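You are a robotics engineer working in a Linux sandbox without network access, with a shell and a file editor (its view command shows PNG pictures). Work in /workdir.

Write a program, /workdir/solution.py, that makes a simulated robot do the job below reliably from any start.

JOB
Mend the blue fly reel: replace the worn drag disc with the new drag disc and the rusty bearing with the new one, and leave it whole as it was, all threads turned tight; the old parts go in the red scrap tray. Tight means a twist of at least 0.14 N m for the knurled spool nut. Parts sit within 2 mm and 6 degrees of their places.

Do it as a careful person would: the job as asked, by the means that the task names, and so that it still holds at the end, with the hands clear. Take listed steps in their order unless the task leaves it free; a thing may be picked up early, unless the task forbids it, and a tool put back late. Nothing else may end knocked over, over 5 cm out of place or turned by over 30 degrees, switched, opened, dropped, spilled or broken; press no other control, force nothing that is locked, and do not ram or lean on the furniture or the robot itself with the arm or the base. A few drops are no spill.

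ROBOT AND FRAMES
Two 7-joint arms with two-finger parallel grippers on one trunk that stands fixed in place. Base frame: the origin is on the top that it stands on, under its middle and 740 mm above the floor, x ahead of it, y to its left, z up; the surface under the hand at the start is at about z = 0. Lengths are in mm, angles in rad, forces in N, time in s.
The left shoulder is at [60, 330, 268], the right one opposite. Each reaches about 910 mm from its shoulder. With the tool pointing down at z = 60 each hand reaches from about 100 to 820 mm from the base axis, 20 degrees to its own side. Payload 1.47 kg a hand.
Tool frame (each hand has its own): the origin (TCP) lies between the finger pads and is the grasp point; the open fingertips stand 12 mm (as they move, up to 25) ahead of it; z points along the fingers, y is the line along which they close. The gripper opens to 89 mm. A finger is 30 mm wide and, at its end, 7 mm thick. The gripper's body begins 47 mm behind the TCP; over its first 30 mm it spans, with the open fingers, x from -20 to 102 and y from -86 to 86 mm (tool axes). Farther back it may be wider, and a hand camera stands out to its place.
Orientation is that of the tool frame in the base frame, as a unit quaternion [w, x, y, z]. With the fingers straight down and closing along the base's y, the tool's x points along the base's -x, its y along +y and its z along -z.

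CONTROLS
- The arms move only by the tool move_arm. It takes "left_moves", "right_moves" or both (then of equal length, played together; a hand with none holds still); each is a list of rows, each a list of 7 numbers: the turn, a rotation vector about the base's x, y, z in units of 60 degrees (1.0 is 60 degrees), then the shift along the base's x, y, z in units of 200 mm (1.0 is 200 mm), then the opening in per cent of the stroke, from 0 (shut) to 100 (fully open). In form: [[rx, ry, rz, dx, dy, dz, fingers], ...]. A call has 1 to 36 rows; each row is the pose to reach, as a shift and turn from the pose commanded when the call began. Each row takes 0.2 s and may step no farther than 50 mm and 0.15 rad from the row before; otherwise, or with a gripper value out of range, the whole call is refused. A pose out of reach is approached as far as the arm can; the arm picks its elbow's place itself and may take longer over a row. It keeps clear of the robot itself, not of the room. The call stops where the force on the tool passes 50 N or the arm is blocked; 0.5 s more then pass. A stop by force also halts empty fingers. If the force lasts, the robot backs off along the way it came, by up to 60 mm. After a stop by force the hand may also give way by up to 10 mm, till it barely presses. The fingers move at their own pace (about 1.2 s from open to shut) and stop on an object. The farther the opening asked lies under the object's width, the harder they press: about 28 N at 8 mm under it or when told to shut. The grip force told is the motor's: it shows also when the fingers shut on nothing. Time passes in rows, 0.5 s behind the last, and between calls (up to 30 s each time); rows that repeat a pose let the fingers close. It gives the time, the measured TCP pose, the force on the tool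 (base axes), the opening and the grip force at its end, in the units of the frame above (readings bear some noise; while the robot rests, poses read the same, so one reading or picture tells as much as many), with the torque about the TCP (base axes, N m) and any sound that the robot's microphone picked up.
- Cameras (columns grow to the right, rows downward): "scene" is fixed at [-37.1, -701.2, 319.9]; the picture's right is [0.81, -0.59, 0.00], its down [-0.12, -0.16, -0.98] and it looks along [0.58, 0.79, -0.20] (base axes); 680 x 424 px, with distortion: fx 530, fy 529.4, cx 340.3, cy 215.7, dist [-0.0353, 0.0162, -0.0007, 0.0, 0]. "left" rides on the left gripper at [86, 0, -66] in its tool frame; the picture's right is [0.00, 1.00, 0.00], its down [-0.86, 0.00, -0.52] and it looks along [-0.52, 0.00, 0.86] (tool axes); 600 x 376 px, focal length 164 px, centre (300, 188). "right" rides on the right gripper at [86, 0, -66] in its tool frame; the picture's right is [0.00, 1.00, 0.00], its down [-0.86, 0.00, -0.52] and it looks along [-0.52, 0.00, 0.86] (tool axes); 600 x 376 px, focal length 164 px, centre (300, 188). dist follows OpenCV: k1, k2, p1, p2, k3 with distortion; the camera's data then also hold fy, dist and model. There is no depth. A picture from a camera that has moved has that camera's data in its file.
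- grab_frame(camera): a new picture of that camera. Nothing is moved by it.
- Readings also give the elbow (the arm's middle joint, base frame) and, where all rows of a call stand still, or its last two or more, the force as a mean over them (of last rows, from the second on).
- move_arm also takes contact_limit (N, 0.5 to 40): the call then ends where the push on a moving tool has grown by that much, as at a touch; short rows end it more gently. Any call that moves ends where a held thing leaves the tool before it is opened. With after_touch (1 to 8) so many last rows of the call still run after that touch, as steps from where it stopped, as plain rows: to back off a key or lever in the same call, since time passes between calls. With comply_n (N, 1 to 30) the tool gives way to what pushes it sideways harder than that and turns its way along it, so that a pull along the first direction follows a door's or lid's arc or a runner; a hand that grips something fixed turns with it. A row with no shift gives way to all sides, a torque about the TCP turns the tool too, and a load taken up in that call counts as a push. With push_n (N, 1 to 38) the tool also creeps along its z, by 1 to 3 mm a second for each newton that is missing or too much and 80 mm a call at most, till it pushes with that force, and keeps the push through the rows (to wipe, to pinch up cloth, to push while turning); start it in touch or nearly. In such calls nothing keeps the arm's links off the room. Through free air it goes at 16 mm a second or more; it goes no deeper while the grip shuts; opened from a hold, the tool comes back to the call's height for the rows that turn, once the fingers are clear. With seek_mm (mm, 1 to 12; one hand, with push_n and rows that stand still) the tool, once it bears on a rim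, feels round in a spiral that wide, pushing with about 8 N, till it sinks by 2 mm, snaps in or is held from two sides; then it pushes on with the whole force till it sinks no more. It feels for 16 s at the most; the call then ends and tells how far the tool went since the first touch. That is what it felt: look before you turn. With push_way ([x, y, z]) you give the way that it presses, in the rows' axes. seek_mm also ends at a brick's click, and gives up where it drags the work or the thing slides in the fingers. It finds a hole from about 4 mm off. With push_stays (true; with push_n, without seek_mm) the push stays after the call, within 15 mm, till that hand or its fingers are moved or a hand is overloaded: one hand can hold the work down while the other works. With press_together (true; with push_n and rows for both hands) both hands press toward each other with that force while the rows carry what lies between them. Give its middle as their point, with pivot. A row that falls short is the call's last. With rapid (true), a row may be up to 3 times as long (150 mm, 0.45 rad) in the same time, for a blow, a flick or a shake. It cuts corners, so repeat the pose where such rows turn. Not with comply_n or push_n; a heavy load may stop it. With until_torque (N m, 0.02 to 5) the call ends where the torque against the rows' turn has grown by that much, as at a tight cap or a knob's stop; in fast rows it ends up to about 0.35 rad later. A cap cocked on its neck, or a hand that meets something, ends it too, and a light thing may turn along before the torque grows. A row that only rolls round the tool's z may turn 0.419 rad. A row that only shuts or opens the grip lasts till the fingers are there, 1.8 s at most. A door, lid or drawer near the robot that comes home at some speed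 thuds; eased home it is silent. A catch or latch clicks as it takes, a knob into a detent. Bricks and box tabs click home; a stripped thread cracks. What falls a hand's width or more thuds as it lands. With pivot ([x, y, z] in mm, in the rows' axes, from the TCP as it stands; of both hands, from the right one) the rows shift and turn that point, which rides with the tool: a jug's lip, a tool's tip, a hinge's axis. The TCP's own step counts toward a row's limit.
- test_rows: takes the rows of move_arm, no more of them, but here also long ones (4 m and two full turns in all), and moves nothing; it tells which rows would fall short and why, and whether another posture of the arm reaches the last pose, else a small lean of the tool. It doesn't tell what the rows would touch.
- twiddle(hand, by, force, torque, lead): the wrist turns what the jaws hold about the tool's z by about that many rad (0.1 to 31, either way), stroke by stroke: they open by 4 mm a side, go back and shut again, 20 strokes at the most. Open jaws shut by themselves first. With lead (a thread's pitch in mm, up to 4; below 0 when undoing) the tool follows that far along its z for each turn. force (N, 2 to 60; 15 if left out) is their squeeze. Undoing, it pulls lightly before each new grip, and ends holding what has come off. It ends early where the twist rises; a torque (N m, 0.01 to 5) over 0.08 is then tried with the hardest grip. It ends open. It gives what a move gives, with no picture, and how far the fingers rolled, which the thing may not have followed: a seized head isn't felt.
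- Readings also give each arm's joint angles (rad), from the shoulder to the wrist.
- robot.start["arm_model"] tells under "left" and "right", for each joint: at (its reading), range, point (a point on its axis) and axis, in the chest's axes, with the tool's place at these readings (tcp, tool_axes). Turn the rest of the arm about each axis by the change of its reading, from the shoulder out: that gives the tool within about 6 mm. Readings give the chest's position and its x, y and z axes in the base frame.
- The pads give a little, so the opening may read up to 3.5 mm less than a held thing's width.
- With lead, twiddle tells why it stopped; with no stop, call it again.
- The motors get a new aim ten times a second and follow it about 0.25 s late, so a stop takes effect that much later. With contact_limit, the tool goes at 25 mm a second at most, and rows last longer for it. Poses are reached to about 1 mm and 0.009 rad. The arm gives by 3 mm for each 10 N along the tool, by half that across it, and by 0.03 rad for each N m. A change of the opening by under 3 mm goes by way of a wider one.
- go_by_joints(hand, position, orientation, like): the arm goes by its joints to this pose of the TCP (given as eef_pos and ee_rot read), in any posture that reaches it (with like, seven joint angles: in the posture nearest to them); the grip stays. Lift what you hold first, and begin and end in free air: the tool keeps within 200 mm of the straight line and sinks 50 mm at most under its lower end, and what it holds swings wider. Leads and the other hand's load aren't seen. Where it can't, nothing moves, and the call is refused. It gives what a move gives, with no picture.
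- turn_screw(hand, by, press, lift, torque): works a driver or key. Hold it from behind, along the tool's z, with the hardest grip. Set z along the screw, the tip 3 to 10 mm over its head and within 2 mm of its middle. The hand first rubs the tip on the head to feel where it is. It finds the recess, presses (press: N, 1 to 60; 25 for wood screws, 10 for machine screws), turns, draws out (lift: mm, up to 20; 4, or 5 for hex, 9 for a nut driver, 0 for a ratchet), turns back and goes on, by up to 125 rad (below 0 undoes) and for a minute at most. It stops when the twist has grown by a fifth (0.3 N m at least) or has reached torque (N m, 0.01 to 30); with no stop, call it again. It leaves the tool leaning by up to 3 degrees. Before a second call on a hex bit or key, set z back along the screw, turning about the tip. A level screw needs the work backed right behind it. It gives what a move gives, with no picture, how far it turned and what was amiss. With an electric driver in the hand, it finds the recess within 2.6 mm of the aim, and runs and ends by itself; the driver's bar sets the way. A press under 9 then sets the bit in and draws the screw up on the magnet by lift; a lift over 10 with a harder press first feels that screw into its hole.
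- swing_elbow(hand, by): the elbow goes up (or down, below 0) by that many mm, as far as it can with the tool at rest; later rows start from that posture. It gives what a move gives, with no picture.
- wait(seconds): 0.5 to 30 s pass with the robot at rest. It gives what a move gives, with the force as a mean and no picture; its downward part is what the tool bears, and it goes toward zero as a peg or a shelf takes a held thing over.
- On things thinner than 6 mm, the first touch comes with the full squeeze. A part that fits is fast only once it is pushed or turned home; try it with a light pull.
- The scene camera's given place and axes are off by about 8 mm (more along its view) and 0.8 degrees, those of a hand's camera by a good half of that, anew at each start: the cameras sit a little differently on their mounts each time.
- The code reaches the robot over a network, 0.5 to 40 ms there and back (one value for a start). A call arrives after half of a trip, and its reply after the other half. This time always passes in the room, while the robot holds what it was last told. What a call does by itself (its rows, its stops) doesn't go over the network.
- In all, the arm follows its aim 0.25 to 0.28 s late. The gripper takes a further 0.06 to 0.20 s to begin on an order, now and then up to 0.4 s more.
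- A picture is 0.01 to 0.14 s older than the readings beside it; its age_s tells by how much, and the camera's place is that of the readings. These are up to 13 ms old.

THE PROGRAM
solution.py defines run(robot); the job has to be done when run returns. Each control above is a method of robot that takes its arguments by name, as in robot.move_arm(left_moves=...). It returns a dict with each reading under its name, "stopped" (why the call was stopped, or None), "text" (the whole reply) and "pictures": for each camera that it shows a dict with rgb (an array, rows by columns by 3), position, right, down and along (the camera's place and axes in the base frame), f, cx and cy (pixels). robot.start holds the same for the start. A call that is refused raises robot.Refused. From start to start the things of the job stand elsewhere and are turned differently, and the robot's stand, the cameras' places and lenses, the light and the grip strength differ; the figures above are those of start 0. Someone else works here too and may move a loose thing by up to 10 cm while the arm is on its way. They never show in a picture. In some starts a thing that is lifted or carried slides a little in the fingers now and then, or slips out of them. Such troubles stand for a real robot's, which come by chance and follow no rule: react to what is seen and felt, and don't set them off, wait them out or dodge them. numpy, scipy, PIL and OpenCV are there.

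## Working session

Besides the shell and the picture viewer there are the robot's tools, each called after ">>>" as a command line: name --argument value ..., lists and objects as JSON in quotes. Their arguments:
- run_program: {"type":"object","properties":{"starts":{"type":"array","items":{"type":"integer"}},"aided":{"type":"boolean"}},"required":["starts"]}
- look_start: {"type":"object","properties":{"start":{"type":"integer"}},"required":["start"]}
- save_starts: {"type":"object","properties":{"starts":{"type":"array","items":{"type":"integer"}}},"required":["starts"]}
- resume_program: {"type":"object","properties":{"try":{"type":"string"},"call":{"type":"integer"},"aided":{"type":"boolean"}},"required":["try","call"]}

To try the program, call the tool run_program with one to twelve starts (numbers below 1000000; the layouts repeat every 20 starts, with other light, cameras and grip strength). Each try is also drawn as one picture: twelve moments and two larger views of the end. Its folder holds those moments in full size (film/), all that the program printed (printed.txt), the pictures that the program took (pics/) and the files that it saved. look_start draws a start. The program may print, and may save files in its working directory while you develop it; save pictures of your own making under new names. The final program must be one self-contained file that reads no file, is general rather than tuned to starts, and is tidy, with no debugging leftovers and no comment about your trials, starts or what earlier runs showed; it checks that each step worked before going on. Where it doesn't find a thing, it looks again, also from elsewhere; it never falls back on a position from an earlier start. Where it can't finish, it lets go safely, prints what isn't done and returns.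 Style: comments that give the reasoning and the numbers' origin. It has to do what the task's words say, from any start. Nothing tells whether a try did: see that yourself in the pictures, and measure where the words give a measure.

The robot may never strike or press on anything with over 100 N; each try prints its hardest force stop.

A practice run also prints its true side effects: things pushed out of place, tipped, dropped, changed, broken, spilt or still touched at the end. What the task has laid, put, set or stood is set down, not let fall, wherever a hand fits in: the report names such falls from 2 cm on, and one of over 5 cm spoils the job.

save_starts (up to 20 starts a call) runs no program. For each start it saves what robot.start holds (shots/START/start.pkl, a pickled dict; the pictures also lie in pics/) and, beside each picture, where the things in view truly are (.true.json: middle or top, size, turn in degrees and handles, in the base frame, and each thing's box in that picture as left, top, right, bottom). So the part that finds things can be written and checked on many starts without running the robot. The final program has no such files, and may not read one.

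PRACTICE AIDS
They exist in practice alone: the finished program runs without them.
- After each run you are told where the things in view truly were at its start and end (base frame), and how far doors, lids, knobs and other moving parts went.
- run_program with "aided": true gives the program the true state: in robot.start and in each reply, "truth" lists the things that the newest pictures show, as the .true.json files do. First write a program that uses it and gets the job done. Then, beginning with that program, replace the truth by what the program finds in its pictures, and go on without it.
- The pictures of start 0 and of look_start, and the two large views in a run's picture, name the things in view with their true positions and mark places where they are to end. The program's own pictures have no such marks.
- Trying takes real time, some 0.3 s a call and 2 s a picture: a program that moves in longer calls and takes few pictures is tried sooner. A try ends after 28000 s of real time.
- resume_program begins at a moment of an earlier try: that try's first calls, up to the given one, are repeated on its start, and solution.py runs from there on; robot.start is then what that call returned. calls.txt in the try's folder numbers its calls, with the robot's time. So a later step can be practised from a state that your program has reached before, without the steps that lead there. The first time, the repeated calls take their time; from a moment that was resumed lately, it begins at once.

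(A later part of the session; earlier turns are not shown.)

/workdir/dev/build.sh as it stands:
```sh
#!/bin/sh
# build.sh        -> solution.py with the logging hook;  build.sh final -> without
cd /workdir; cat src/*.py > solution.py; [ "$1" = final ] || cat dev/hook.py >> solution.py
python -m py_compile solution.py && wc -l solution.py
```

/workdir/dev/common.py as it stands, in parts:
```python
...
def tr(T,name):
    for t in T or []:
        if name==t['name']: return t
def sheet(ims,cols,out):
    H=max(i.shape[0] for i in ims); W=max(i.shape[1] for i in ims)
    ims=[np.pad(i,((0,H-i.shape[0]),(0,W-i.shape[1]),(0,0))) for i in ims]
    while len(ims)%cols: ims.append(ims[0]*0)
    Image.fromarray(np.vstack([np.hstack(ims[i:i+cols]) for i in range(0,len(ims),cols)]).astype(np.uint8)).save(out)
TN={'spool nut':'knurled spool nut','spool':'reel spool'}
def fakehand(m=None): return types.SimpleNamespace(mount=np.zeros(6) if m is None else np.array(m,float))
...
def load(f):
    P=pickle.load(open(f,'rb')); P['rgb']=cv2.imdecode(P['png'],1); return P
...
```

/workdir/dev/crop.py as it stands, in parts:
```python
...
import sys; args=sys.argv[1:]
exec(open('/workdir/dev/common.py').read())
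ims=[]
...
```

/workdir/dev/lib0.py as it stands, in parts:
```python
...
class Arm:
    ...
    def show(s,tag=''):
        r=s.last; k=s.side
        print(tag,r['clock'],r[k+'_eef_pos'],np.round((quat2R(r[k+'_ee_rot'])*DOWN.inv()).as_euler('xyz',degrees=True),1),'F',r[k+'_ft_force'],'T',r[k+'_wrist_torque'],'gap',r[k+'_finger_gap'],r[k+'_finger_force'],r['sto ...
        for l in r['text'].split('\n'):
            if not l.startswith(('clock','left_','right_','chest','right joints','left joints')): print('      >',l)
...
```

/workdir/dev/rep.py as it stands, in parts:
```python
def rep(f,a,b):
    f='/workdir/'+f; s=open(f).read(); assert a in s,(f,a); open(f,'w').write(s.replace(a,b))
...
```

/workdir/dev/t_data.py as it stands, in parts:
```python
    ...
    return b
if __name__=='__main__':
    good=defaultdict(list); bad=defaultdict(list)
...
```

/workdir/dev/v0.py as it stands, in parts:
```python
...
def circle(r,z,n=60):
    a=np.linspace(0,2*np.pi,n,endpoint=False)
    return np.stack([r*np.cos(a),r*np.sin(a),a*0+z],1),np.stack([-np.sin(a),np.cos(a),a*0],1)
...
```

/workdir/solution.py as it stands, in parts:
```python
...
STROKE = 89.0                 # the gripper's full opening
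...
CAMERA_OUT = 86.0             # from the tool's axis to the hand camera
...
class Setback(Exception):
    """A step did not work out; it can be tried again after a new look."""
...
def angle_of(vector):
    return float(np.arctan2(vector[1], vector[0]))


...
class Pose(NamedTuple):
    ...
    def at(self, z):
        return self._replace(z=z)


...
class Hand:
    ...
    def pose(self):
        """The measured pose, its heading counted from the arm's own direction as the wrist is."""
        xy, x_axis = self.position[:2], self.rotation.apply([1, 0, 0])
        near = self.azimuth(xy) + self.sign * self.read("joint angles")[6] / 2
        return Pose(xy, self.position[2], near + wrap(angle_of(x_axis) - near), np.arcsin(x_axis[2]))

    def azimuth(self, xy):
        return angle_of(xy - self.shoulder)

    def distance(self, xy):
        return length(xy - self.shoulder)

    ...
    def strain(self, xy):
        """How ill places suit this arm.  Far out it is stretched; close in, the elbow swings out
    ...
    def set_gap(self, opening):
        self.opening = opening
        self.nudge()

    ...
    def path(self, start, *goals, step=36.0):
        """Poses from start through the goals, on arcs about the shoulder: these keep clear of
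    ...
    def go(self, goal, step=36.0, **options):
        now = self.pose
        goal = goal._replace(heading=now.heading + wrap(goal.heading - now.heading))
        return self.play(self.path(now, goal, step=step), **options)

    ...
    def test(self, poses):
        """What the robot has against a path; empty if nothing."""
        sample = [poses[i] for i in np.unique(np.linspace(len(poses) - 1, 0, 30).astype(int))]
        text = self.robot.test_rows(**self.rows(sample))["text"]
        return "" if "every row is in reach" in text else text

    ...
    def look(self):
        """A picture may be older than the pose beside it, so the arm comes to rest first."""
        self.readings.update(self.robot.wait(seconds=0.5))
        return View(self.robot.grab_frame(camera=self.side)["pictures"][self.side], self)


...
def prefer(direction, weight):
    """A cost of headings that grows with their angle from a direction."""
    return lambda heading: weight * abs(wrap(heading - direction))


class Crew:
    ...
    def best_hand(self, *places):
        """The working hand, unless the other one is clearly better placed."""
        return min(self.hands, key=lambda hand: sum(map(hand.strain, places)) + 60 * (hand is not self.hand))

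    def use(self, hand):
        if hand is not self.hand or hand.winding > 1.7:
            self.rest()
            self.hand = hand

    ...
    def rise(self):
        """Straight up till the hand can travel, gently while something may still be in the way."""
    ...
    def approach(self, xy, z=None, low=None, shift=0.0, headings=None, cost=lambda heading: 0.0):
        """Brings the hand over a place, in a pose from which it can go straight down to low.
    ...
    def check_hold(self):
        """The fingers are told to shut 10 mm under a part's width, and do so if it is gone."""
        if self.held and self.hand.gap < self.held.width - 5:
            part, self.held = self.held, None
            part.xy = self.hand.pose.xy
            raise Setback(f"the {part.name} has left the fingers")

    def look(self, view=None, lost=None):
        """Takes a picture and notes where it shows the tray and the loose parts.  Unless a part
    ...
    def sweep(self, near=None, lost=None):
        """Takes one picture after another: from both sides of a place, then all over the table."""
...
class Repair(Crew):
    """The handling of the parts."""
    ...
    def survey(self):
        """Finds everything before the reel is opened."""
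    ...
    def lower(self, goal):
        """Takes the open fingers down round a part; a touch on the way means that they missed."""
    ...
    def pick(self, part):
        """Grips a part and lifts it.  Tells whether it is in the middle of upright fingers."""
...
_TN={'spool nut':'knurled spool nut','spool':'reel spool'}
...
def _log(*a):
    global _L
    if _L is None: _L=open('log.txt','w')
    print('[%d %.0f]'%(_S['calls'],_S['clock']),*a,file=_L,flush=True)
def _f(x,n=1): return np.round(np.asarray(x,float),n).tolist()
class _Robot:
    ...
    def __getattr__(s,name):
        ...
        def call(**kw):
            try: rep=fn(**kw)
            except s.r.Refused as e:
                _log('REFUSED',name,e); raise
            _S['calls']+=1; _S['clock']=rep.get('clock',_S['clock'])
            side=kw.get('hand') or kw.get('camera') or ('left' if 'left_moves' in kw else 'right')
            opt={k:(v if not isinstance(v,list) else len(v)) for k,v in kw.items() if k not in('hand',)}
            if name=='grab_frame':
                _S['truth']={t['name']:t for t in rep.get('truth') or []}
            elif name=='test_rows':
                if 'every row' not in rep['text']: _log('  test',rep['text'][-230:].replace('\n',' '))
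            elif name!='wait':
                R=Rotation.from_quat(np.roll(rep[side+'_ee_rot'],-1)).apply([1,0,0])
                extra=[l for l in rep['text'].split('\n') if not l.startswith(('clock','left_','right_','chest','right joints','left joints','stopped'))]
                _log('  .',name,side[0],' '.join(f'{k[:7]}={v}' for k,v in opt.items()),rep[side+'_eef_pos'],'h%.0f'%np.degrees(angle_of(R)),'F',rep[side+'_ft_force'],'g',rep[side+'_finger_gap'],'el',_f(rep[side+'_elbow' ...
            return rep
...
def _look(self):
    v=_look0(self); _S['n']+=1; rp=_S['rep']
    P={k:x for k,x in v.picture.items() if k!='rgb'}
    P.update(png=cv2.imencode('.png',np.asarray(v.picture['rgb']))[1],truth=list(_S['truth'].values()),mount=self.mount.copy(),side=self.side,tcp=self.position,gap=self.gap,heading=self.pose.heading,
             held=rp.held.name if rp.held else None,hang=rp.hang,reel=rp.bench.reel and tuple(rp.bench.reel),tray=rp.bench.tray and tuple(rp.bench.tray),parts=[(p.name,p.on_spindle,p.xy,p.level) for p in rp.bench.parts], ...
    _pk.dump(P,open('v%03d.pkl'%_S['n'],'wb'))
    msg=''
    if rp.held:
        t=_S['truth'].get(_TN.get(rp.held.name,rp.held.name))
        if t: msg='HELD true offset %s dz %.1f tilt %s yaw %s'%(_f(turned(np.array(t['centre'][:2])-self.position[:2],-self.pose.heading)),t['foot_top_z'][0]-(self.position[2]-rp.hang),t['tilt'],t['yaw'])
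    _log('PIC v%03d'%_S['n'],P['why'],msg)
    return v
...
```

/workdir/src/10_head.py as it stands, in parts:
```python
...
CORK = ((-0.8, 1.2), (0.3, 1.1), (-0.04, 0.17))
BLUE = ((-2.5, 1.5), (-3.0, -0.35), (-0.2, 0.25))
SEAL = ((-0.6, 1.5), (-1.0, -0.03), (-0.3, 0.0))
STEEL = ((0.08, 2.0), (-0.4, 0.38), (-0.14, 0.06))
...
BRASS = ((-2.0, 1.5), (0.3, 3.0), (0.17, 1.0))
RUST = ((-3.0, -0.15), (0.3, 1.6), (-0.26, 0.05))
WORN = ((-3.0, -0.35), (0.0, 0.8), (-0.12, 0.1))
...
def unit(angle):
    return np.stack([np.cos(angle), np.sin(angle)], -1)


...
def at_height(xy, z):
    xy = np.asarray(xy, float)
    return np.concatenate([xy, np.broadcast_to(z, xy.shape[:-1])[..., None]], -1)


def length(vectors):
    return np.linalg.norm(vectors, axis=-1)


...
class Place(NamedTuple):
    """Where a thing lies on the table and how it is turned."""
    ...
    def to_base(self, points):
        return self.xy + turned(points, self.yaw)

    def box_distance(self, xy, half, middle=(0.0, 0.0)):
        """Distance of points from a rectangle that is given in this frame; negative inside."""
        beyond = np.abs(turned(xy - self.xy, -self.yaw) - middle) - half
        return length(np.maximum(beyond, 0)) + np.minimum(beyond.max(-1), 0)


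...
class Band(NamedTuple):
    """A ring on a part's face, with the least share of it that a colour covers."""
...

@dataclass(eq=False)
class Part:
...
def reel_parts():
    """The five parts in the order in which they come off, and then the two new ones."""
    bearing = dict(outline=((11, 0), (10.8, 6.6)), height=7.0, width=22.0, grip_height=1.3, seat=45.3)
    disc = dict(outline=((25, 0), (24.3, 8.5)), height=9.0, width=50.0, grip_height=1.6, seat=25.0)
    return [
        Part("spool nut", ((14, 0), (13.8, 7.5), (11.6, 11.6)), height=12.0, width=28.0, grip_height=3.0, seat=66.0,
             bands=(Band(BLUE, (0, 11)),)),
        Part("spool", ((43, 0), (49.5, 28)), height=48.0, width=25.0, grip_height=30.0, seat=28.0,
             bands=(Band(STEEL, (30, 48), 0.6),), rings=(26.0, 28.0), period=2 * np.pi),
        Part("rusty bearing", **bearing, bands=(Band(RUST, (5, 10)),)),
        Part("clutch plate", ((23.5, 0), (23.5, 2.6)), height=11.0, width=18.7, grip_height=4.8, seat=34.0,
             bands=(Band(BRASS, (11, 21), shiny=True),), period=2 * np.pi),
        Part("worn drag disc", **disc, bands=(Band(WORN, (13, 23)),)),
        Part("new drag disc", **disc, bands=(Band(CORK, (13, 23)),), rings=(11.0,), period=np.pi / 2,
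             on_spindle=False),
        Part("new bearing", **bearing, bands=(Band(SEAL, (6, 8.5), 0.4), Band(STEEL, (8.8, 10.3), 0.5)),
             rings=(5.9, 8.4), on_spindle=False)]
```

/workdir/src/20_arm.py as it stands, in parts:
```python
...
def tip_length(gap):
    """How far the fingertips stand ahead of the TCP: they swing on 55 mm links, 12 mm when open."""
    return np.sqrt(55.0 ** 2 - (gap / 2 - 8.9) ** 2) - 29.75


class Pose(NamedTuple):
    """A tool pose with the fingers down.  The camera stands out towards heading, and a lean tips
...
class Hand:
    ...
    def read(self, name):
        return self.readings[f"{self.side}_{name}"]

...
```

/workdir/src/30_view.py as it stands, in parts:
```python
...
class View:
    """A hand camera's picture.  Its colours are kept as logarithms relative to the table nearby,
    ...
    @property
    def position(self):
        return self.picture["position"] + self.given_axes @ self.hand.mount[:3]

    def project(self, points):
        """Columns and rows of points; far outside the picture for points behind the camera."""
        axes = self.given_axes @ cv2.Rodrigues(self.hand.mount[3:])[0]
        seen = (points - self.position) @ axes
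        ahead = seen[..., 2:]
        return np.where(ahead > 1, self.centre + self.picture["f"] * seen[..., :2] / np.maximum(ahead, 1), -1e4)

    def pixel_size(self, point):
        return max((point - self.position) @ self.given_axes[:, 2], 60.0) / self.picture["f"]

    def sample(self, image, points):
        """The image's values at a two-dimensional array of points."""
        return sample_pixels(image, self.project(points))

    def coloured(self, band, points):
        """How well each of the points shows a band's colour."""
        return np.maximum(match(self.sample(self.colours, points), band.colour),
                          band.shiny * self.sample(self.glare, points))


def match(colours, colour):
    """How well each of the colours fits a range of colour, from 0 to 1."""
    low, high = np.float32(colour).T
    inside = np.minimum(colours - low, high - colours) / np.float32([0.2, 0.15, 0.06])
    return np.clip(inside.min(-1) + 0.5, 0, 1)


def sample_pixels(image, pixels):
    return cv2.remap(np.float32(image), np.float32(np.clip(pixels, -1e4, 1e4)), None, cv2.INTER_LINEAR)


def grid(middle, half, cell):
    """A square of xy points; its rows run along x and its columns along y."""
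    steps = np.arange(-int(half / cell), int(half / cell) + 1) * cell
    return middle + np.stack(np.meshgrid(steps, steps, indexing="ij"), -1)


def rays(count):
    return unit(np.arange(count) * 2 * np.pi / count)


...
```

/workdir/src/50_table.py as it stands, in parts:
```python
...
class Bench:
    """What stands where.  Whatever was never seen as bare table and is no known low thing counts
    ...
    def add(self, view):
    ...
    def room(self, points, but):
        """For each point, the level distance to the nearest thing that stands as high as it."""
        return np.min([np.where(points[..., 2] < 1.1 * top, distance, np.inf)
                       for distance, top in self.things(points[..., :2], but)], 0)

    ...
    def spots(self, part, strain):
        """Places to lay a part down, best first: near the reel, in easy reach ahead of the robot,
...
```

View /workdir/pics/frame.png

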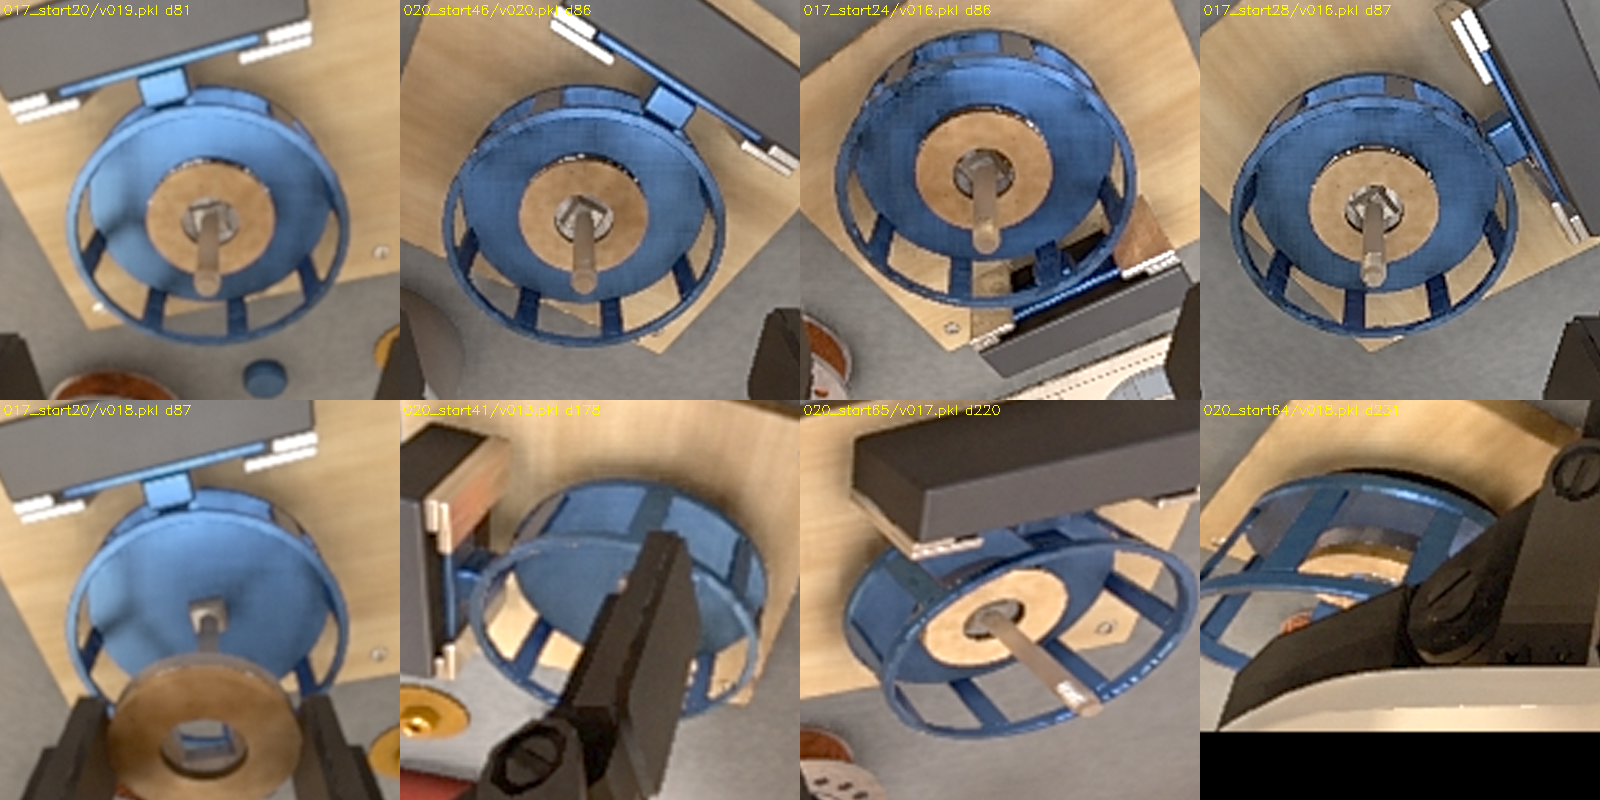

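```bash
cd /workdir; cat > dev/t_geo.py <<'E'
exec(open('dev/common.py').read())
V=[]
for f in sorted(glob.glob('runs/020_start*/v*.pkl'))+sorted(glob.glob('runs/017_start*/v*.pkl')):
    P=pickle.load(open(f,'rb'))
    on=[n for n,o,_,_ in P['parts'] if o]
    if P['reel'] and len(on)<=3:
        d=length(np.array(P['position'][:2])-P['reel'][0])
        if d<200 and P['position'][2]<260:
            P=load(f); V.append((View(P,fakehand(P['mount'])),Place(*P['reel'])))
print(len(V))
pickle.dump([(v.picture,v.hand.mount,tuple(r)) for v,r in V[:0]],open('/tmp/x.pkl','wb'))
# radial section: share of views in which a point is blue
r=np.arange(30,60,0.5); z=np.arange(5,70,0.5)
ang=np.radians(np.arange(40,320,6))
sec=np.zeros((len(z),len(r)));n=0
for v,reel in V:
    b=match(v.colours,BLUE)
    for a in ang:
        pts=at_height(reel.to_base(r[None,:,None]*unit(a))+0*z[:,None,None],z[:,None]+0*r)
        sec+=v.sample(b,pts); n+=1
sec/=n
i,j=np.unravel_index(sec[60:].argmax(),sec[60:].shape); print('ring',r[j],z[60+i],sec[60+i,j]); print(dict(zip(r[j-8:j+9:2],sec[60+i,j-8:j+9:2].round(2)))); print(dict(zip(z[60+i-10:60+i+11:2],sec[60+i-10:60+i+11:2,j].round(2))))
# mean top-down images at several heights
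ims=[]
for h in (45,52,56,60,64,68,72,76):
    g=grid(np.array([45.,0]),65,0.4); acc=[]
    for v,reel in V:
        im=v.sample(v.rgb,at_height(reel.to_base(g),h)); im[im.sum(-1)==0]=np.nan; acc.append(im/np.median(v.rgb[v.table])*110)
    im=np.clip(np.nanmedian(acc,0),0,255).astype(np.uint8).copy()
    for x in range(0,111,10): cv2.putText(im,str(x),(0,int((x+20)/0.4)+4),0,0.35,(255,255,0),1)
    for y in range(-60,61,20): cv2.putText(im,'|'+str(y),(int((y+65)/0.4)-2,318),0,0.35,(255,255,0),1)
    cv2.putText(im,f'z{h}',(140,14),0,0.5,(255,255,0),1); ims.append(im)
sheet(ims,4,'pics/frame2.png')
E
python dev/t_geo.py 2>&1 | grep -v Warn | sed 's/np.float64//g'
```

```text
212
ring 34.0 35.0 0.611084643639711
{(30.0): (0.59), (31.0): (0.6), (32.0): (0.61), (33.0): (0.61), (34.0): (0.61), (35.0): (0.61), (36.0): (0.61), (37.0): (0.6), (38.0): (0.58)}
{(30.0): (0.63), (31.0): (0.62), (32.0): (0.62), (33.0): (0.62), (34.0): (0.62), (35.0): (0.61), (36.0): (0.61), (37.0): (0.6), (38.0): (0.59), (39.0): (0.57), (40.0): (0.55)}
```

View /workdir/pics/frame2.png

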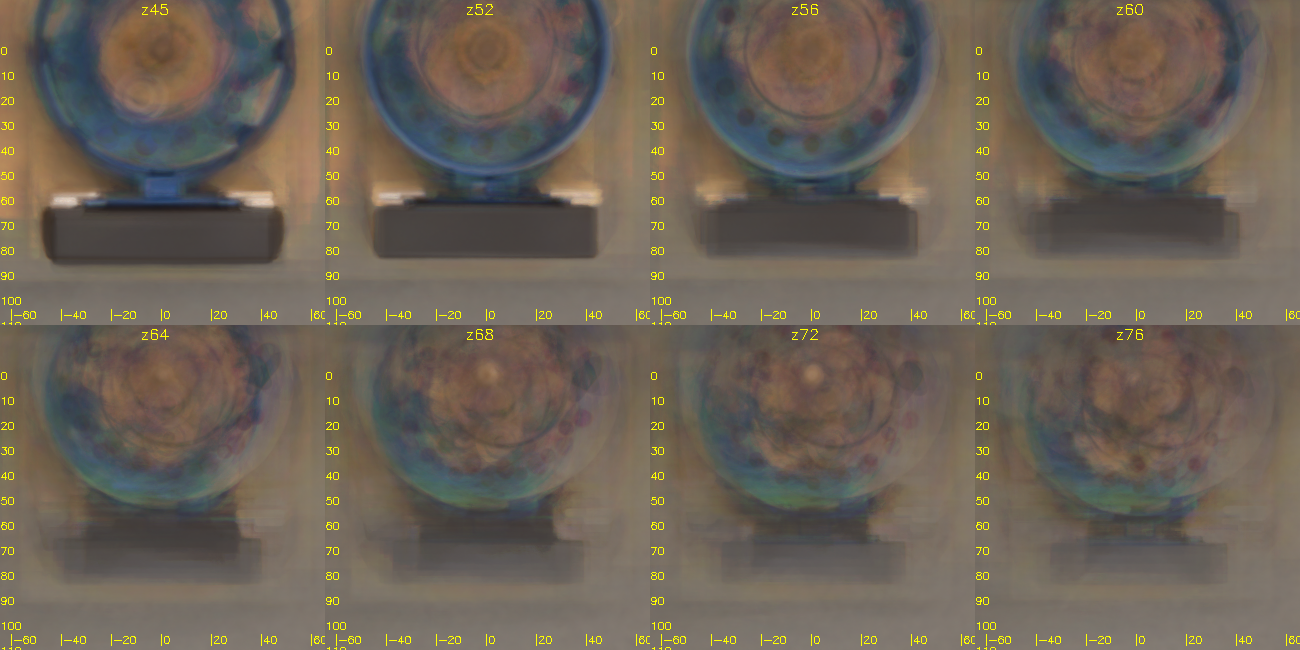

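```bash
cd /workdir; python - <<'E'
exec(open('dev/common.py').read())
ims=[]
done=set()
for f in sorted(glob.glob('runs/020_start41/v*.pkl')):
    P=load(f); k=round(P['gap']/12)
    if k in done or P['held']: continue
    done.add(k)
    v=View(P,fakehand(P['mount'])); R=Pose(P['tcp'][:2],P['tcp'][2],P['heading']).rotation
    g=grid(np.array([-20.,45]),55,0.3)   # rows z, cols y
    pts=P['tcp']+R.apply(np.stack([15+0*g[...,0],g[...,1],g[...,0]],-1).reshape(-1,3)).reshape(*g.shape[:2],3)
    im=np.clip(255*(v.sample(v.rgb,pts)/200)**0.6,0,255).astype(np.uint8).copy()
    tip,half=tip_length(P['gap']),P['gap']/2
    for y,z in ((half, tip), (half + 7, tip), (half + 20, tip - 30), (half + 42, -30),(half+10,tip-10),(half+10,tip-20),(half+10,tip-30),(half+10,tip-40)):
        cv2.circle(im,(int((y+10)/0.3),int((z+75)/0.3)),2,(0,255,0),-1)
    cv2.putText(im,'gap %.0f'%P['gap'],(3,360),0,0.5,(255,255,0),1); ims.append(im)
sheet(ims,4,'pics/finger.png')
E
```

```text
(no output)
```

View /workdir/pics/finger.png

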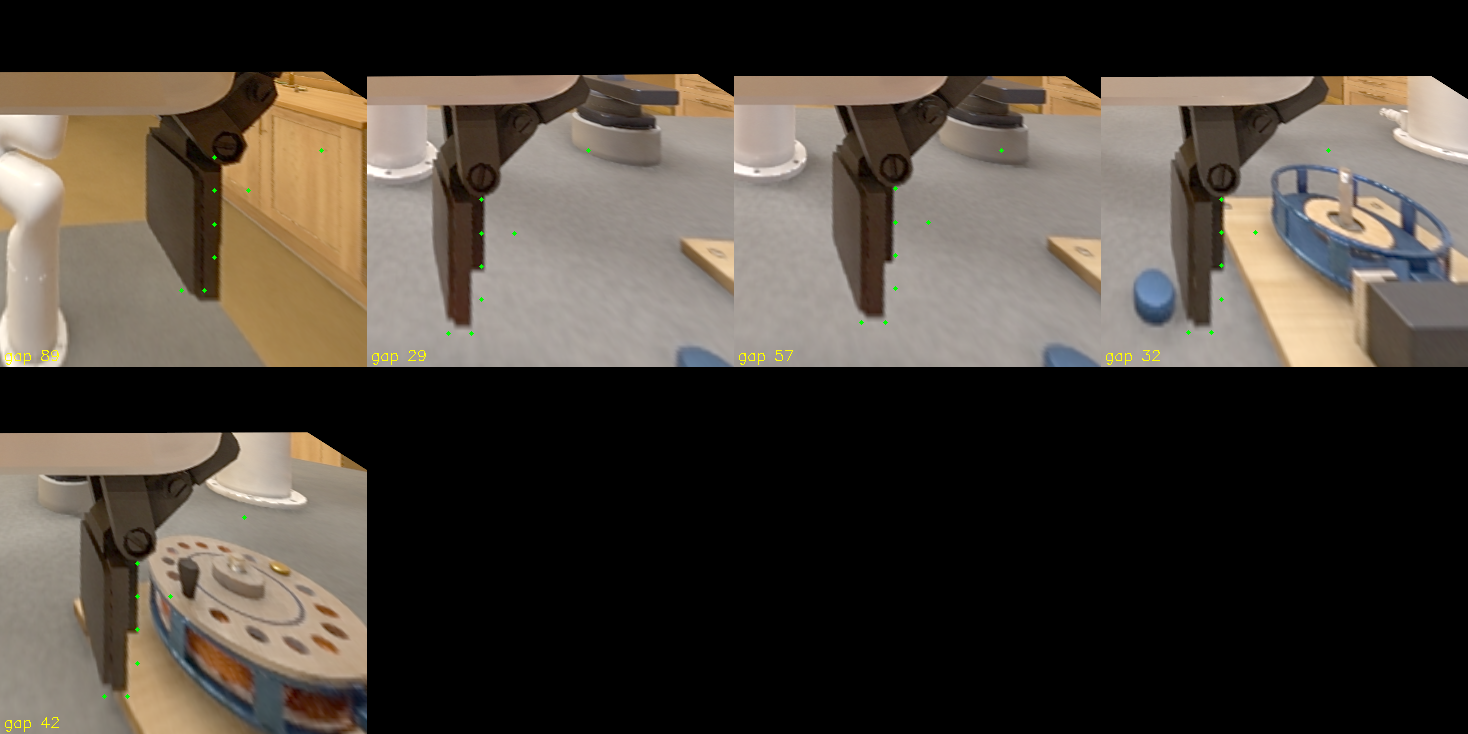

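```bash
cd /workdir; python - <<'E'
exec(open('dev/common.py').read())
ims=[]
for d,n in (('017_start24','spool nut'),('020_start65','spool nut'),('019_start53','new bearing'),('019_start42','spool'),('019_start40','clutch plate'),('019_start51','new drag disc'),('019_start44','worn drag disc'),('019_start50','clutch plate')):
    p=[p for p in reel_parts() if p.name==n][0]; got=[]
    for f in sorted(glob.glob(f'runs/{d}/v*.pkl')):
        P=pickle.load(open(f,'rb')); t=tr(P['truth'],TN.get(n,n))
        if t and t['tilt']>20: got.append((length(np.array(P['position'])-t['centre']),f))
    c=0
    for dist,f in sorted(got):
        P=load(f); t=tr(P['truth'],TN.get(n,n)); v=View(P,fakehand(P['mount'])); m=np.array(t['centre'])
        if not v.shows(m): continue
        size=240; cc=v.project(m); half=max(14,1.6*p.radius/v.pixel_size(m)); sc=size/(2*half)
        im=cv2.warpAffine(v.rgb,np.array([[sc,0,size/2-sc*cc[0]],[0,sc,size/2-sc*cc[1]]]),(size,size),flags=cv2.INTER_CUBIC)
        im=np.clip(255*(np.maximum(im,0)/max(np.percentile(im,99.5),1))**0.7,0,255).astype(np.uint8)
        cv2.putText(im,f"{d[:3]}.{d[-2:]}/{f[-7:-4]} t{t['tilt']} d{dist:.0f}",(3,14),0,0.45,(255,255,0),1); ims.append(im); c+=1
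        if c>=3: break
sheet(ims,6,'pics/under.png')
E
```

```text
(no output)
```

View /workdir/pics/under.png

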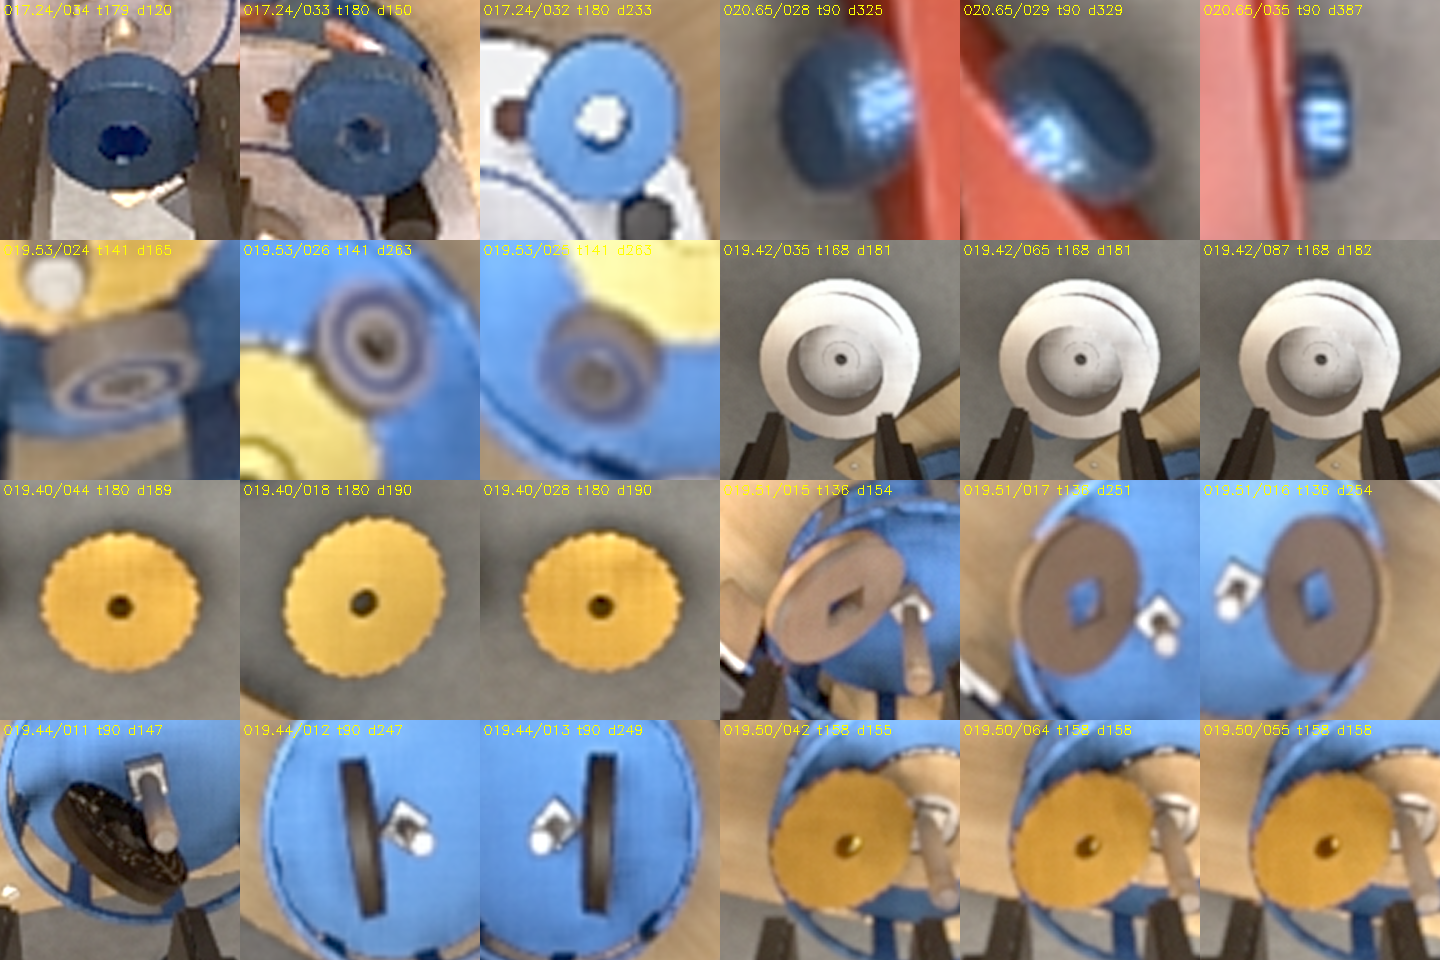

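```bash
cd /workdir; cp -r src dev/old/src_020; cat dev/rep.py; python - <<'E'
exec(open('dev/rep.py').read())
s=open('src/10_head.py').read()
i=s.index('@dataclass(eq=False)')
s=s[:i]+'''class Tube(NamedTuple):
    """A piece of a part's body."""
    inner: float
    outer: float
    bottom: float
    top: float


@dataclass(eq=False)
class Part:
    """A round part of the reel.  Its heights count from its own underside."""
    name: str
    edges: tuple              # radius and height of each circle that shows, from below round to the top
    tubes: tuple              # its body; the last is the piece that it is gripped by
    grip_height: float        # height of the fingertips when it is gripped
    seat: float               # z of its underside in the whole reel
    bands: tuple              # the colours by which it is known
    period: float = 0.0       # the turn after which it sits the same again; 0 if any turn will do
    either_way: bool = False  # whether it may as well lie upside down
    on_spindle: bool = True
    xy: np.ndarray = None     # where it was last known to be
    level: float = 0.0        # z of its underside there
    yaw: float = 0.0          # how far it is turned from the way it sits in the reel

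    def __post_init__(self):
        self.edges = np.array(self.edges, float)
        outer = self.edges[:, 0] > 0.8 * self.edges[:, 0].max()
        self.outline = self.edges[outer]
        self.radius, self.face = self.outline.max(0)
        self.rings = self.edges[~outer & (self.edges[:, 1] == self.face), 0]
        self.width, self.height = 2 * self.tubes[-1].outer, self.tubes[-1].top

    @property
    def foot(self):
        return at_height(self.xy, self.level)


def reel_parts():
    """The five parts in the order in which they come off, and then the two new ones."""
    bearing = dict(tubes=(Tube(0, 11, 0, 7),), grip_height=1.3, seat=45.3, either_way=True)
    disc = dict(tubes=(Tube(0, 25, 0, 9),), grip_height=1.6, seat=25.0)
    return [
        Part("spool nut", ((4.5, 0), (14, 0), (13.8, 7.5), (11.6, 11.6)), (Tube(0, 14, 0, 12),),
             grip_height=3.0, seat=66.0, bands=(Band(BLUE, (0, 11)),)),
        Part("spool", ((26, 0), (43, 0), (49.5, 28), (28, 28), (26, 28)),
             (Tube(26, 43, 0, 25), Tube(0, 49.5, 22, 28), Tube(0, 12.5, 28, 38)),
             grip_height=30.0, seat=28.0, bands=(Band(STEEL, (30, 48), 0.6),), period=2 * np.pi),
        Part("rusty bearing", ((11, 0), (10.8, 6.6)), **bearing, bands=(Band(RUST, (5, 10)),)),
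        Part("clutch plate", ((3.5, 0), (23.5, 0), (23.5, 2.6), (9.3, 11), (3.5, 11)),
             (Tube(0, 23.5, 0, 3), Tube(0, 9.35, 3, 11)),
             grip_height=4.8, seat=34.0, bands=(Band(BRASS, (11, 21), shiny=True),), period=2 * np.pi),
        Part("worn drag disc", ((25, 0), (24.3, 8.5)), **disc, bands=(Band(WORN, (13, 23)),), either_way=True),
        Part("new drag disc", ((25, 0), (24.3, 8.5), (11, 8.5)), **disc, bands=(Band(CORK, (13, 23)),),
             period=np.pi / 2, on_spindle=False),
        Part("new bearing", ((5.9, 0), (8.4, 0), (11, 0), (10.8, 6.6), (8.4, 6.6), (5.9, 6.6)), **bearing,
             bands=(Band(SEAL, (6, 8.5), 0.4), Band(STEEL, (8.8, 10.3), 0.5)), on_spindle=False)]


'''
open('src/10_head.py','w').write(s)
E
grep -n "\.height" src/*.py
cat > src/45_lie.py <<'E'
# ------------------------------------------------------------------------ parts that lie anyhow

def directions(vectors):
    return vectors / length(vectors)[..., None]


def spokes(axes, count):
    """Directions all round each of the axes."""
    first = directions(np.cross(axes, [0.36, 0.48, 0.8]))
    return rays(count) @ np.stack([first, np.cross(axes, first)], -2)


def edge_field(view, blur):
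    """Per pixel, a vector at twice the angle of the colour's slope.  Its length is about one on
    any edge that stands out from the grain, however faint or strong."""
    logs = cv2.GaussianBlur(np.log(view.rgb + 25), (0, 0), 0.6)
    squares = (np.gradient(logs, axis=1) + 1j * np.gradient(logs, axis=0)) ** 2
    field = squares.sum(-1) / (2 * ndimage.gaussian_filter(np.abs(squares).sum(-1), 1.5) + 0.002)
    return ndimage.gaussian_filter(np.dstack([field.real, field.imag]), (blur, blur, 0)) * np.hypot(1, blur)


def lie_merits(views, fields, part, middles, axes):
    """How well pictures agree with the part lying with each of the middles and axes.  Every edge
    that should show counts for it or against it, which also tells the top from the underside.
    Gives that count, and the share of the edges that do show."""
    around = spokes(axes, 20)[:, None]
    middles, axes = middles[:, None, None], axes[:, None, None]
    radii, heights = part.edges.T[..., None, None]
    points = middles + radii * around + (heights - part.face / 2) * axes
    facets = directions(np.diff([(0, 0), *part.edges, (0, part.edges[-1, 1])], axis=0)).T[..., None]
    band = part.bands[0]
    found = due = 0.0
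    for view, field in zip(views, fields):
        sight = directions(view.position - points)
        out, up = (sight * around).sum(-1), (sight * axes).sum(-1)
        facing = np.maximum(*(out * rise - up * run for run, rise in (facets[:, 1:], facets[:, :-1])))
        weights = np.clip(3 * facing, 0, 1) * np.sqrt(radii[..., 0] / part.radius)
        pixels = view.project(points)
        along = directions(np.roll(pixels, 1, 2) - np.roll(pixels, -1, 2) + 1e-6) @ [1, 1j]
        slopes = sample_pixels(field, pixels.reshape(len(pixels), -1, 2)).reshape(pixels.shape) @ [1, 1j]
        edges = np.clip(-(slopes / along ** 2).real, -0.3, 1)
        face = middles + np.mean(band.radii) * around + np.sign(up[:, :1, :, None]) * part.face / 2 * axes
        colour = np.minimum(view.coloured(band, face[:, 0]).mean(1) / band.cover + 0.3, 1)
        found, due = found + colour * (weights * edges).sum((1, 2)), due + weights.sum((1, 2))
    return found - 0.25 * due, found / due


def find_lie(views, part, around, reach, bench):
    """How the part lies near a place, as the share of its edges that show, its middle and its
    axis.  Guesses are drawn where its colour and some edge show, and the best of them are bred."""
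    random = np.random.default_rng(len(views))
    fields = [edge_field(view, 0.0) for view in views]
    xy = around + random.uniform(-reach, reach, (300, 400, 2))
    middles = at_height(xy, random.uniform(*bench.heights_for(part, xy)))
    chance = 1.0
    for view, field in zip(views, fields):
        size = 0.6 * part.radius / view.pixel_size(at_height(around, 0.0))
        signs = [ndimage.gaussian_filter(sign, size) for sign in (match(view.colours, part.bands[0].colour), length(field) ** 2)]
        chance = chance * (view.sample(signs[0] * np.minimum(signs[1], 0.05), middles) + 1e-4) ** (2 / len(views))
    chance = np.float64(chance * (middles[..., 2] > 0)).ravel()
    middles = random.choice(middles.reshape(-1, 3), 12000, p=chance / chance.sum())
    axes = directions(random.normal(size=middles.shape) * [1, 1, 1.5])
    for blur, keep, young, spread in ((1.5, 12000, 0, 0), (1.5, 400, 12, 3), (1.0, 150, 20, 2), (1.0, 50, 30, 1.5), (0.5, 20, 50, 1),
                               (0.0, 8, 80, 0.6), (0.0, 3, 100, 0.3), (0.0, 1, 100, 0.15)):
        fields = [edge_field(view, blur) for view in views]
        shifts, tips = spread * random.normal(size=(2, keep, young + 1, 3))
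        shifts[:, 0] = tips[:, 0] = 0
        middles = middles[:keep, None] + shifts
        axes = directions(axes[:keep, None] + 1.5 * tips / part.radius)
        axes[:, 1::4] *= -1
        counts, shares = np.concatenate([lie_merits(views, fields, part, *batch) for batch in zip(
            *(np.array_split(a.reshape(-1, 3), keep * (young + 1) // 1000 + 1) for a in (middles, axes)))], 1).reshape(2, keep, -1)
        order = np.argsort(-counts.max(1))
        middles, axes, shares = (a[order, counts.argmax(1)[order]] for a in (middles, axes, shares))
    return shares[0], middles[0], axes[0]


E
cat > dev/t_lie.py <<'E'
import sys; args=sys.argv[1:]
exec(open('/workdir/dev/common.py').read())
def heights_for(self,part,xy):
    near=self.reel.box_distance(xy,(68,50),(18,0))<part.radius
    return part.face/2-1+0*near, part.radius+np.where(near,60,15)
if not hasattr(Bench,'heights_for'): Bench.heights_for=heights_for
def bench_of(P):
    b=Bench(reel_parts()); b.reel=Place(*P['reel']); b.tray=Place(*P['tray']); b.from_tall=b.from_edge=b.from_tall+100
    for p,(n,o,xy,l) in zip(b.parts,P['parts']): p.on_spindle,p.xy,p.level=o,xy,l
    return b
def draw(v,p,m,a,label,size=190):
    cc=v.project(m); half=max(14,1.6*p.radius/v.pixel_size(m)); sc=size/(2*half); M=np.array([[sc,0,size/2-sc*cc[0]],[0,sc,size/2-sc*cc[1]]])
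    im=cv2.warpAffine(v.rgb,M,(size,size),flags=cv2.INTER_CUBIC); im=np.clip(255*(np.maximum(im,0)/max(np.percentile(im,99.5),1))**0.7,0,255).astype(np.uint8)
    for r,z in p.edges:
        for q in v.project(m+r*spokes(a,20)+(z-p.face/2)*a):
            q=M@[*q,1]
            if abs(q).max()<1e4: cv2.circle(im,tuple(int(round(x)) for x in q),1,(0,255,0) if z else (255,0,255),-1)
    cv2.putText(im,label,(3,14),0,0.42,(255,255,0),1); return im
if __name__=='__main__':
  ims=[]
  for d,n,ks in (('017_start24','spool nut',(32,33,34)),('020_start65','spool nut',(28,29,35)),('019_start53','new bearing',(24,25,26)),('019_start42','spool',(33,34,35)),('019_start40','clutch plate',(18,28,44)),('019_start51','new drag disc',(15,16,17)),('019_start44','worn drag disc',(11,12,13)),('019_start50','clutch plate',(40,41,42))):
    Ps=[load(f'/workdir/runs/{d}/v{k:03d}.pkl') for k in ks]; V=[View(P,fakehand(P['mount'])) for P in Ps]; b=bench_of(Ps[0])
    p=[p for p in b.parts if p.name==n][0]; t=[x for x in (tr(P['truth'],TN.get(n,n)) for P in Ps) if x][0]
    t0=time.time(); s,m,a=find_lie(V,p,np.array(t['centre'][:2])+[20,-20],130,b)
    print(d,n,'share %.2f'%s,'err',m+a*(t['size'][2]-p.face)/2-t['centre'],'tilt %.0f'%np.degrees(np.arccos(a[2])),t['tilt'],'%.1fs'%(time.time()-t0))
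    ims+=[draw(v,p,m,a,f'{d[-2:]} {s:.2f}') for v in V]
  sheet(ims,6,'/workdir/pics/lie.png')
E
python dev/t_lie.py
```

```text
def rep(f,a,b):
    f='/workdir/'+f; s=open(f).read(); assert a in s,(f,a); open(f,'w').write(s.replace(a,b))
def between(f,a,b,new):
    f='/workdir/'+f; s=open(f).read(); i=s.index(a); j=s.index(b,i) if b else len(s); open(f,'w').write(s[:i]+new+s[j:])
src/10_head.py:168:        self.width, self.height = 2 * self.tubes[-1].outer, self.tubes[-1].top
src/50_table.py:76:        return things + [(length(xy - part.xy) - part.radius, part.level + part.height) for part in self.parts
017_start24 spool nut share 0.34 err [ 0.68  0.25 -1.32] tilt 170 180 2.5s
020_start65 spool nut share 0.36 err [-0.03  1.88  0.39] tilt 43 90 3.1s
019_start53 new bearing share 0.35 err [-2.06  0.8  -1.28] tilt 36 141 3.4s
019_start42 spool share 0.46 err [2.25 1.32 8.64] tilt 15 168 3.0s
019_start40 clutch plate share 0.82 err [ 0.85 -0.1   0.87] tilt 179 180 3.5s
019_start51 new drag disc share 0.44 err [-69.65 -26.67 -25.65] tilt 83 136 2.3s
019_start44 worn drag disc share 0.40 err [-2.78  1.4  -2.89] tilt 106 90 2.0s
019_start50 clutch plate share 0.47 err [ 0.44  0.93 -0.23] tilt 157 158 2.5s
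```

View /workdir/pics/lie.png

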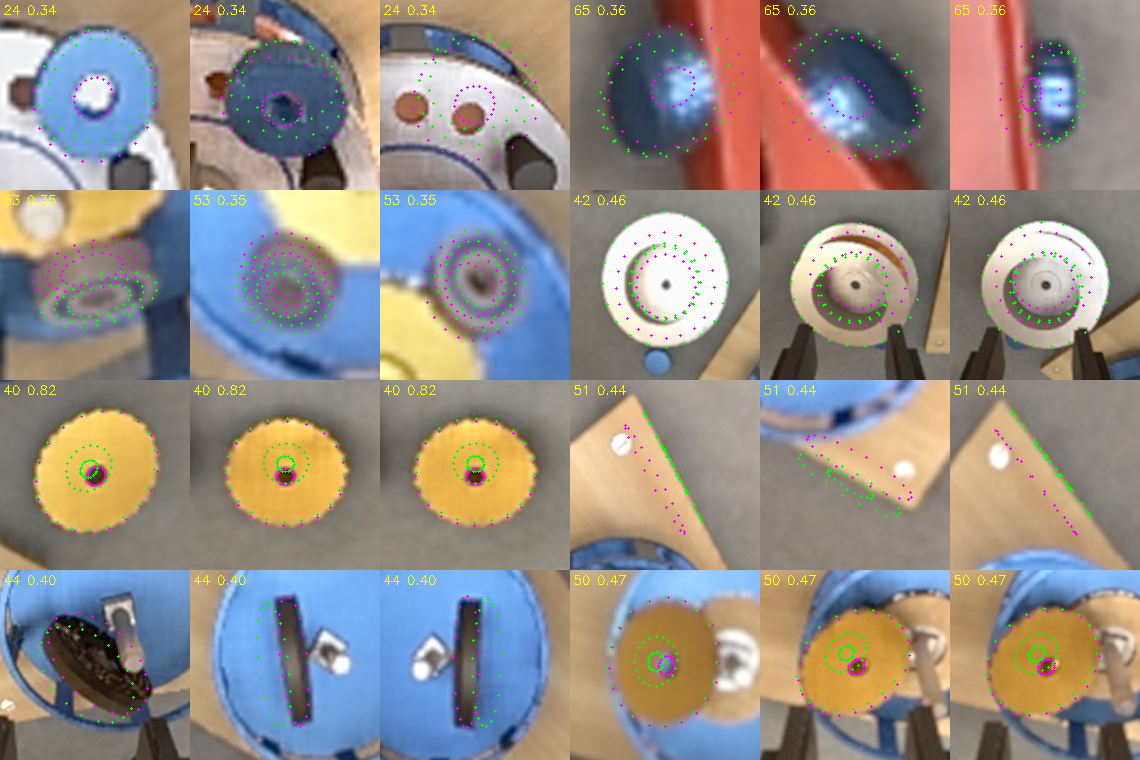

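```bash
cd /workdir; sed -i 's/part.level + part.height) for part in self.parts/part.level + 1.25 * part.height) for part in self.parts/' src/50_table.py
cat > dev/toss.py <<'E'
# ---- dev: tosses parts and photographs them
import random as _rnd
def _T(p): return _S['truth'].get(_TN.get(p.name,p.name))
def _around(self,xy,turns=(2.0,0.0,-2.0)):
    self.use(self.best_hand(xy)); h=self.hand; ks=[]
    self.rise(); h.set_gap(STROKE)
    for turn in sorted(turns,reverse=bool(h.pose.heading>h.azimuth(xy))):
        d=h.azimuth(xy)+turn
        try: self.approach(xy+75*unit(d),shift=CAMERA_OUT,cost=prefer(d,200))
        except Setback: continue
        h.look(); ks.append(_S['n'])
    return ks
def _tpick(self,p):
    t=_T(p) if not p.on_spindle else None
    if p.on_spindle: return self.pick(p)
    self.use(self.best_hand(p.xy,self.bench.reel.xy)); h=self.hand; self.rise(); h.set_gap(STROKE); self.approach(p.xy); h.look(); t=_T(p)
    if not t or 4<t['tilt']<176 or (p is self.spool and t['tilt']>4): raise Setback('not flat')
    p.xy=np.array(t['centre'][:2]); p.level=t['foot_top_z'][0]; gh=p.grip_height
    if p is self.clutch: p.width,gh=(47,6) if t['tilt']>90 else (18.7,4.8)
    h.set_gap(p.width+8); z=p.level+gh+tip_length(p.width); d=angle_of(p.xy-self.bench.reel.xy)
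    pose=self.approach(p.xy,low=z,cost=lambda a:100*abs(np.sin(a-d))*(p.level>20))
    if pose.lean: raise Setback('lean')
    self.lower(pose.at(z)); h.set_gap(p.width-10)
    self.held,self.hang,self.held_lean=p,z-p.level,0.0; self.check_hold(); self.rise(); self.check_hold()
def _toss(self,p):
    _tpick(self,p); h=self.hand; b=self.bench; mode=_rnd.choice(['reel','reel','reel','lean','lean','tray'])
    if p is self.spool and mode=='reel' and _rnd.random()<0.5: mode='lean'
    a=angle_of(h.shoulder-b.reel.xy)+_rnd.uniform(-2,2)
    xy={'reel':b.reel.xy+_rnd.uniform(5,75)*unit(a),'lean':b.spots(self.spool if p.radius>30 else p,h.strain)[0],'tray':b.tray.to_base([_rnd.uniform(-70,70),_rnd.choice([-1,1])*_rnd.uniform(35,60)])}[mode]
    if h.strain(xy)>100: xy=b.spots(p,h.strain)[0]; mode='lean'
    pose=self.approach(xy,cost=lambda a:100*abs(np.cos(a-h.azimuth(xy))))
    if mode=='lean':
        h.go(pose); h.go(pose._replace(z=_rnd.uniform(45,80)+p.radius,lean=_rnd.uniform(1.2,1.45)))
    h.set_gap(p.width+20); self.held=None; h.robot.wait(seconds=2.0)
    if mode=='lean': h.go(h.pose.at(140)); h.go(pose.at(140))
    ks={'drop':_around(self,xy)}; t=_T(p); ks['sweep']=[]
    for i,v in enumerate(self.sweep(xy)):
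        ks['sweep'].append(_S['n']); t=_T(p) or t
        if t: break
    if not t: raise Setback('gone')
    c=np.array(t['centre'][:2]); ks['close']=ks['drop']
    if length(c-xy)>30: ks['close']=_around(self,c+np.random.normal(size=2)*4)
    t=_T(p) or t; p.xy=np.array(t['centre'][:2]); p.level=t['foot_top_z'][1]-p.height
    _CASES.append(dict(part=p.name,truth=t,mode=mode,drop_xy=xy,**ks)); _pk.dump(_CASES,open('cases.pkl','wb'))
    _log('TOSS',p.name,mode,t['centre'],t['tilt'])
_CASES=[]
def _lean_test(self):
    h=self.hand; xy=self.bench.spots(self.spool,h.strain)[0]; h.set_gap(28)
    for lean in (_rnd.choice([-42,-46,-50,-55,-60]),_rnd.choice([68,72,76,80,84])):
        s=np.sign(lean)
        pose=self.approach(xy,cost=lambda a:100*abs(np.cos(a-h.azimuth(xy)))-3*min(60,self.bench.room(at_height(xy-s*np.array([[60],[120]])*unit(a),0),[]).min())-3*min(90,self.bench.room(at_height(xy-s*np.array([[200],[300]])*unit(a),60),[]).min()))
        lp=pose._replace(lean=np.radians(lean)); ob=h.test(h.path(pose,lp,lp.at(10)))
        if not ob:
            h.go(lp); h.go(lp.at(5),step=4,contact_limit=4)
            _log('LEAN',lean,'rel heading %.0f reach %.0f'%(np.degrees(pose.heading-h.azimuth(xy)),h.distance(xy)),'z',h.pose.z,'F',h.read('ft_force'),'T',h.read('wrist_torque'),'j',h.read('joint angles'),'room',_f(self.bench.room(at_height(xy-s*np.array([[60],[120],[200]])*unit(pose.heading),0),[]),0))
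            h.go(lp); h.go(pose)
        else: _log('LEAN',lean,'refused reach %.0f'%h.distance(xy),ob[-150:].replace('\n',' '))
def _run0(robot):
    self=Repair(robot); self.survey()
    try: _lean_test(self)
    except Setback: pass
    order=[self.nut,self.spool,self.old_bearing,self.clutch,self.old_disc]
    order.insert(_rnd.choice([3,3,4]),self.bearing); order.append(self.disc)
    for p in order:
        if p.on_spindle and any(length(q.xy-self.bench.reel.xy)<q.radius+p.radius and not q.on_spindle for q in order): continue
        for k in range(3 if p in (self.nut,self.disc,self.bearing) else 2):
            try: _toss(self,p)
            except (Setback,GiveUp,robot.Refused) as e:
                _log('TOSSFAIL',p.name,e)
                if self.held: self.hand.set_gap(p.width+8); self.held=None; p.xy=self.hand.pose.xy
                self.rise(); break
E
dev/build.sh; cat dev/toss.py >> solution.py; python -m py_compile solution.py; df -h /workdir | tail -1; du -sh runs
```

```text
1522 solution.py
/dev/vda        252G  3.1G   79G   4% /
1.6G	runs
```

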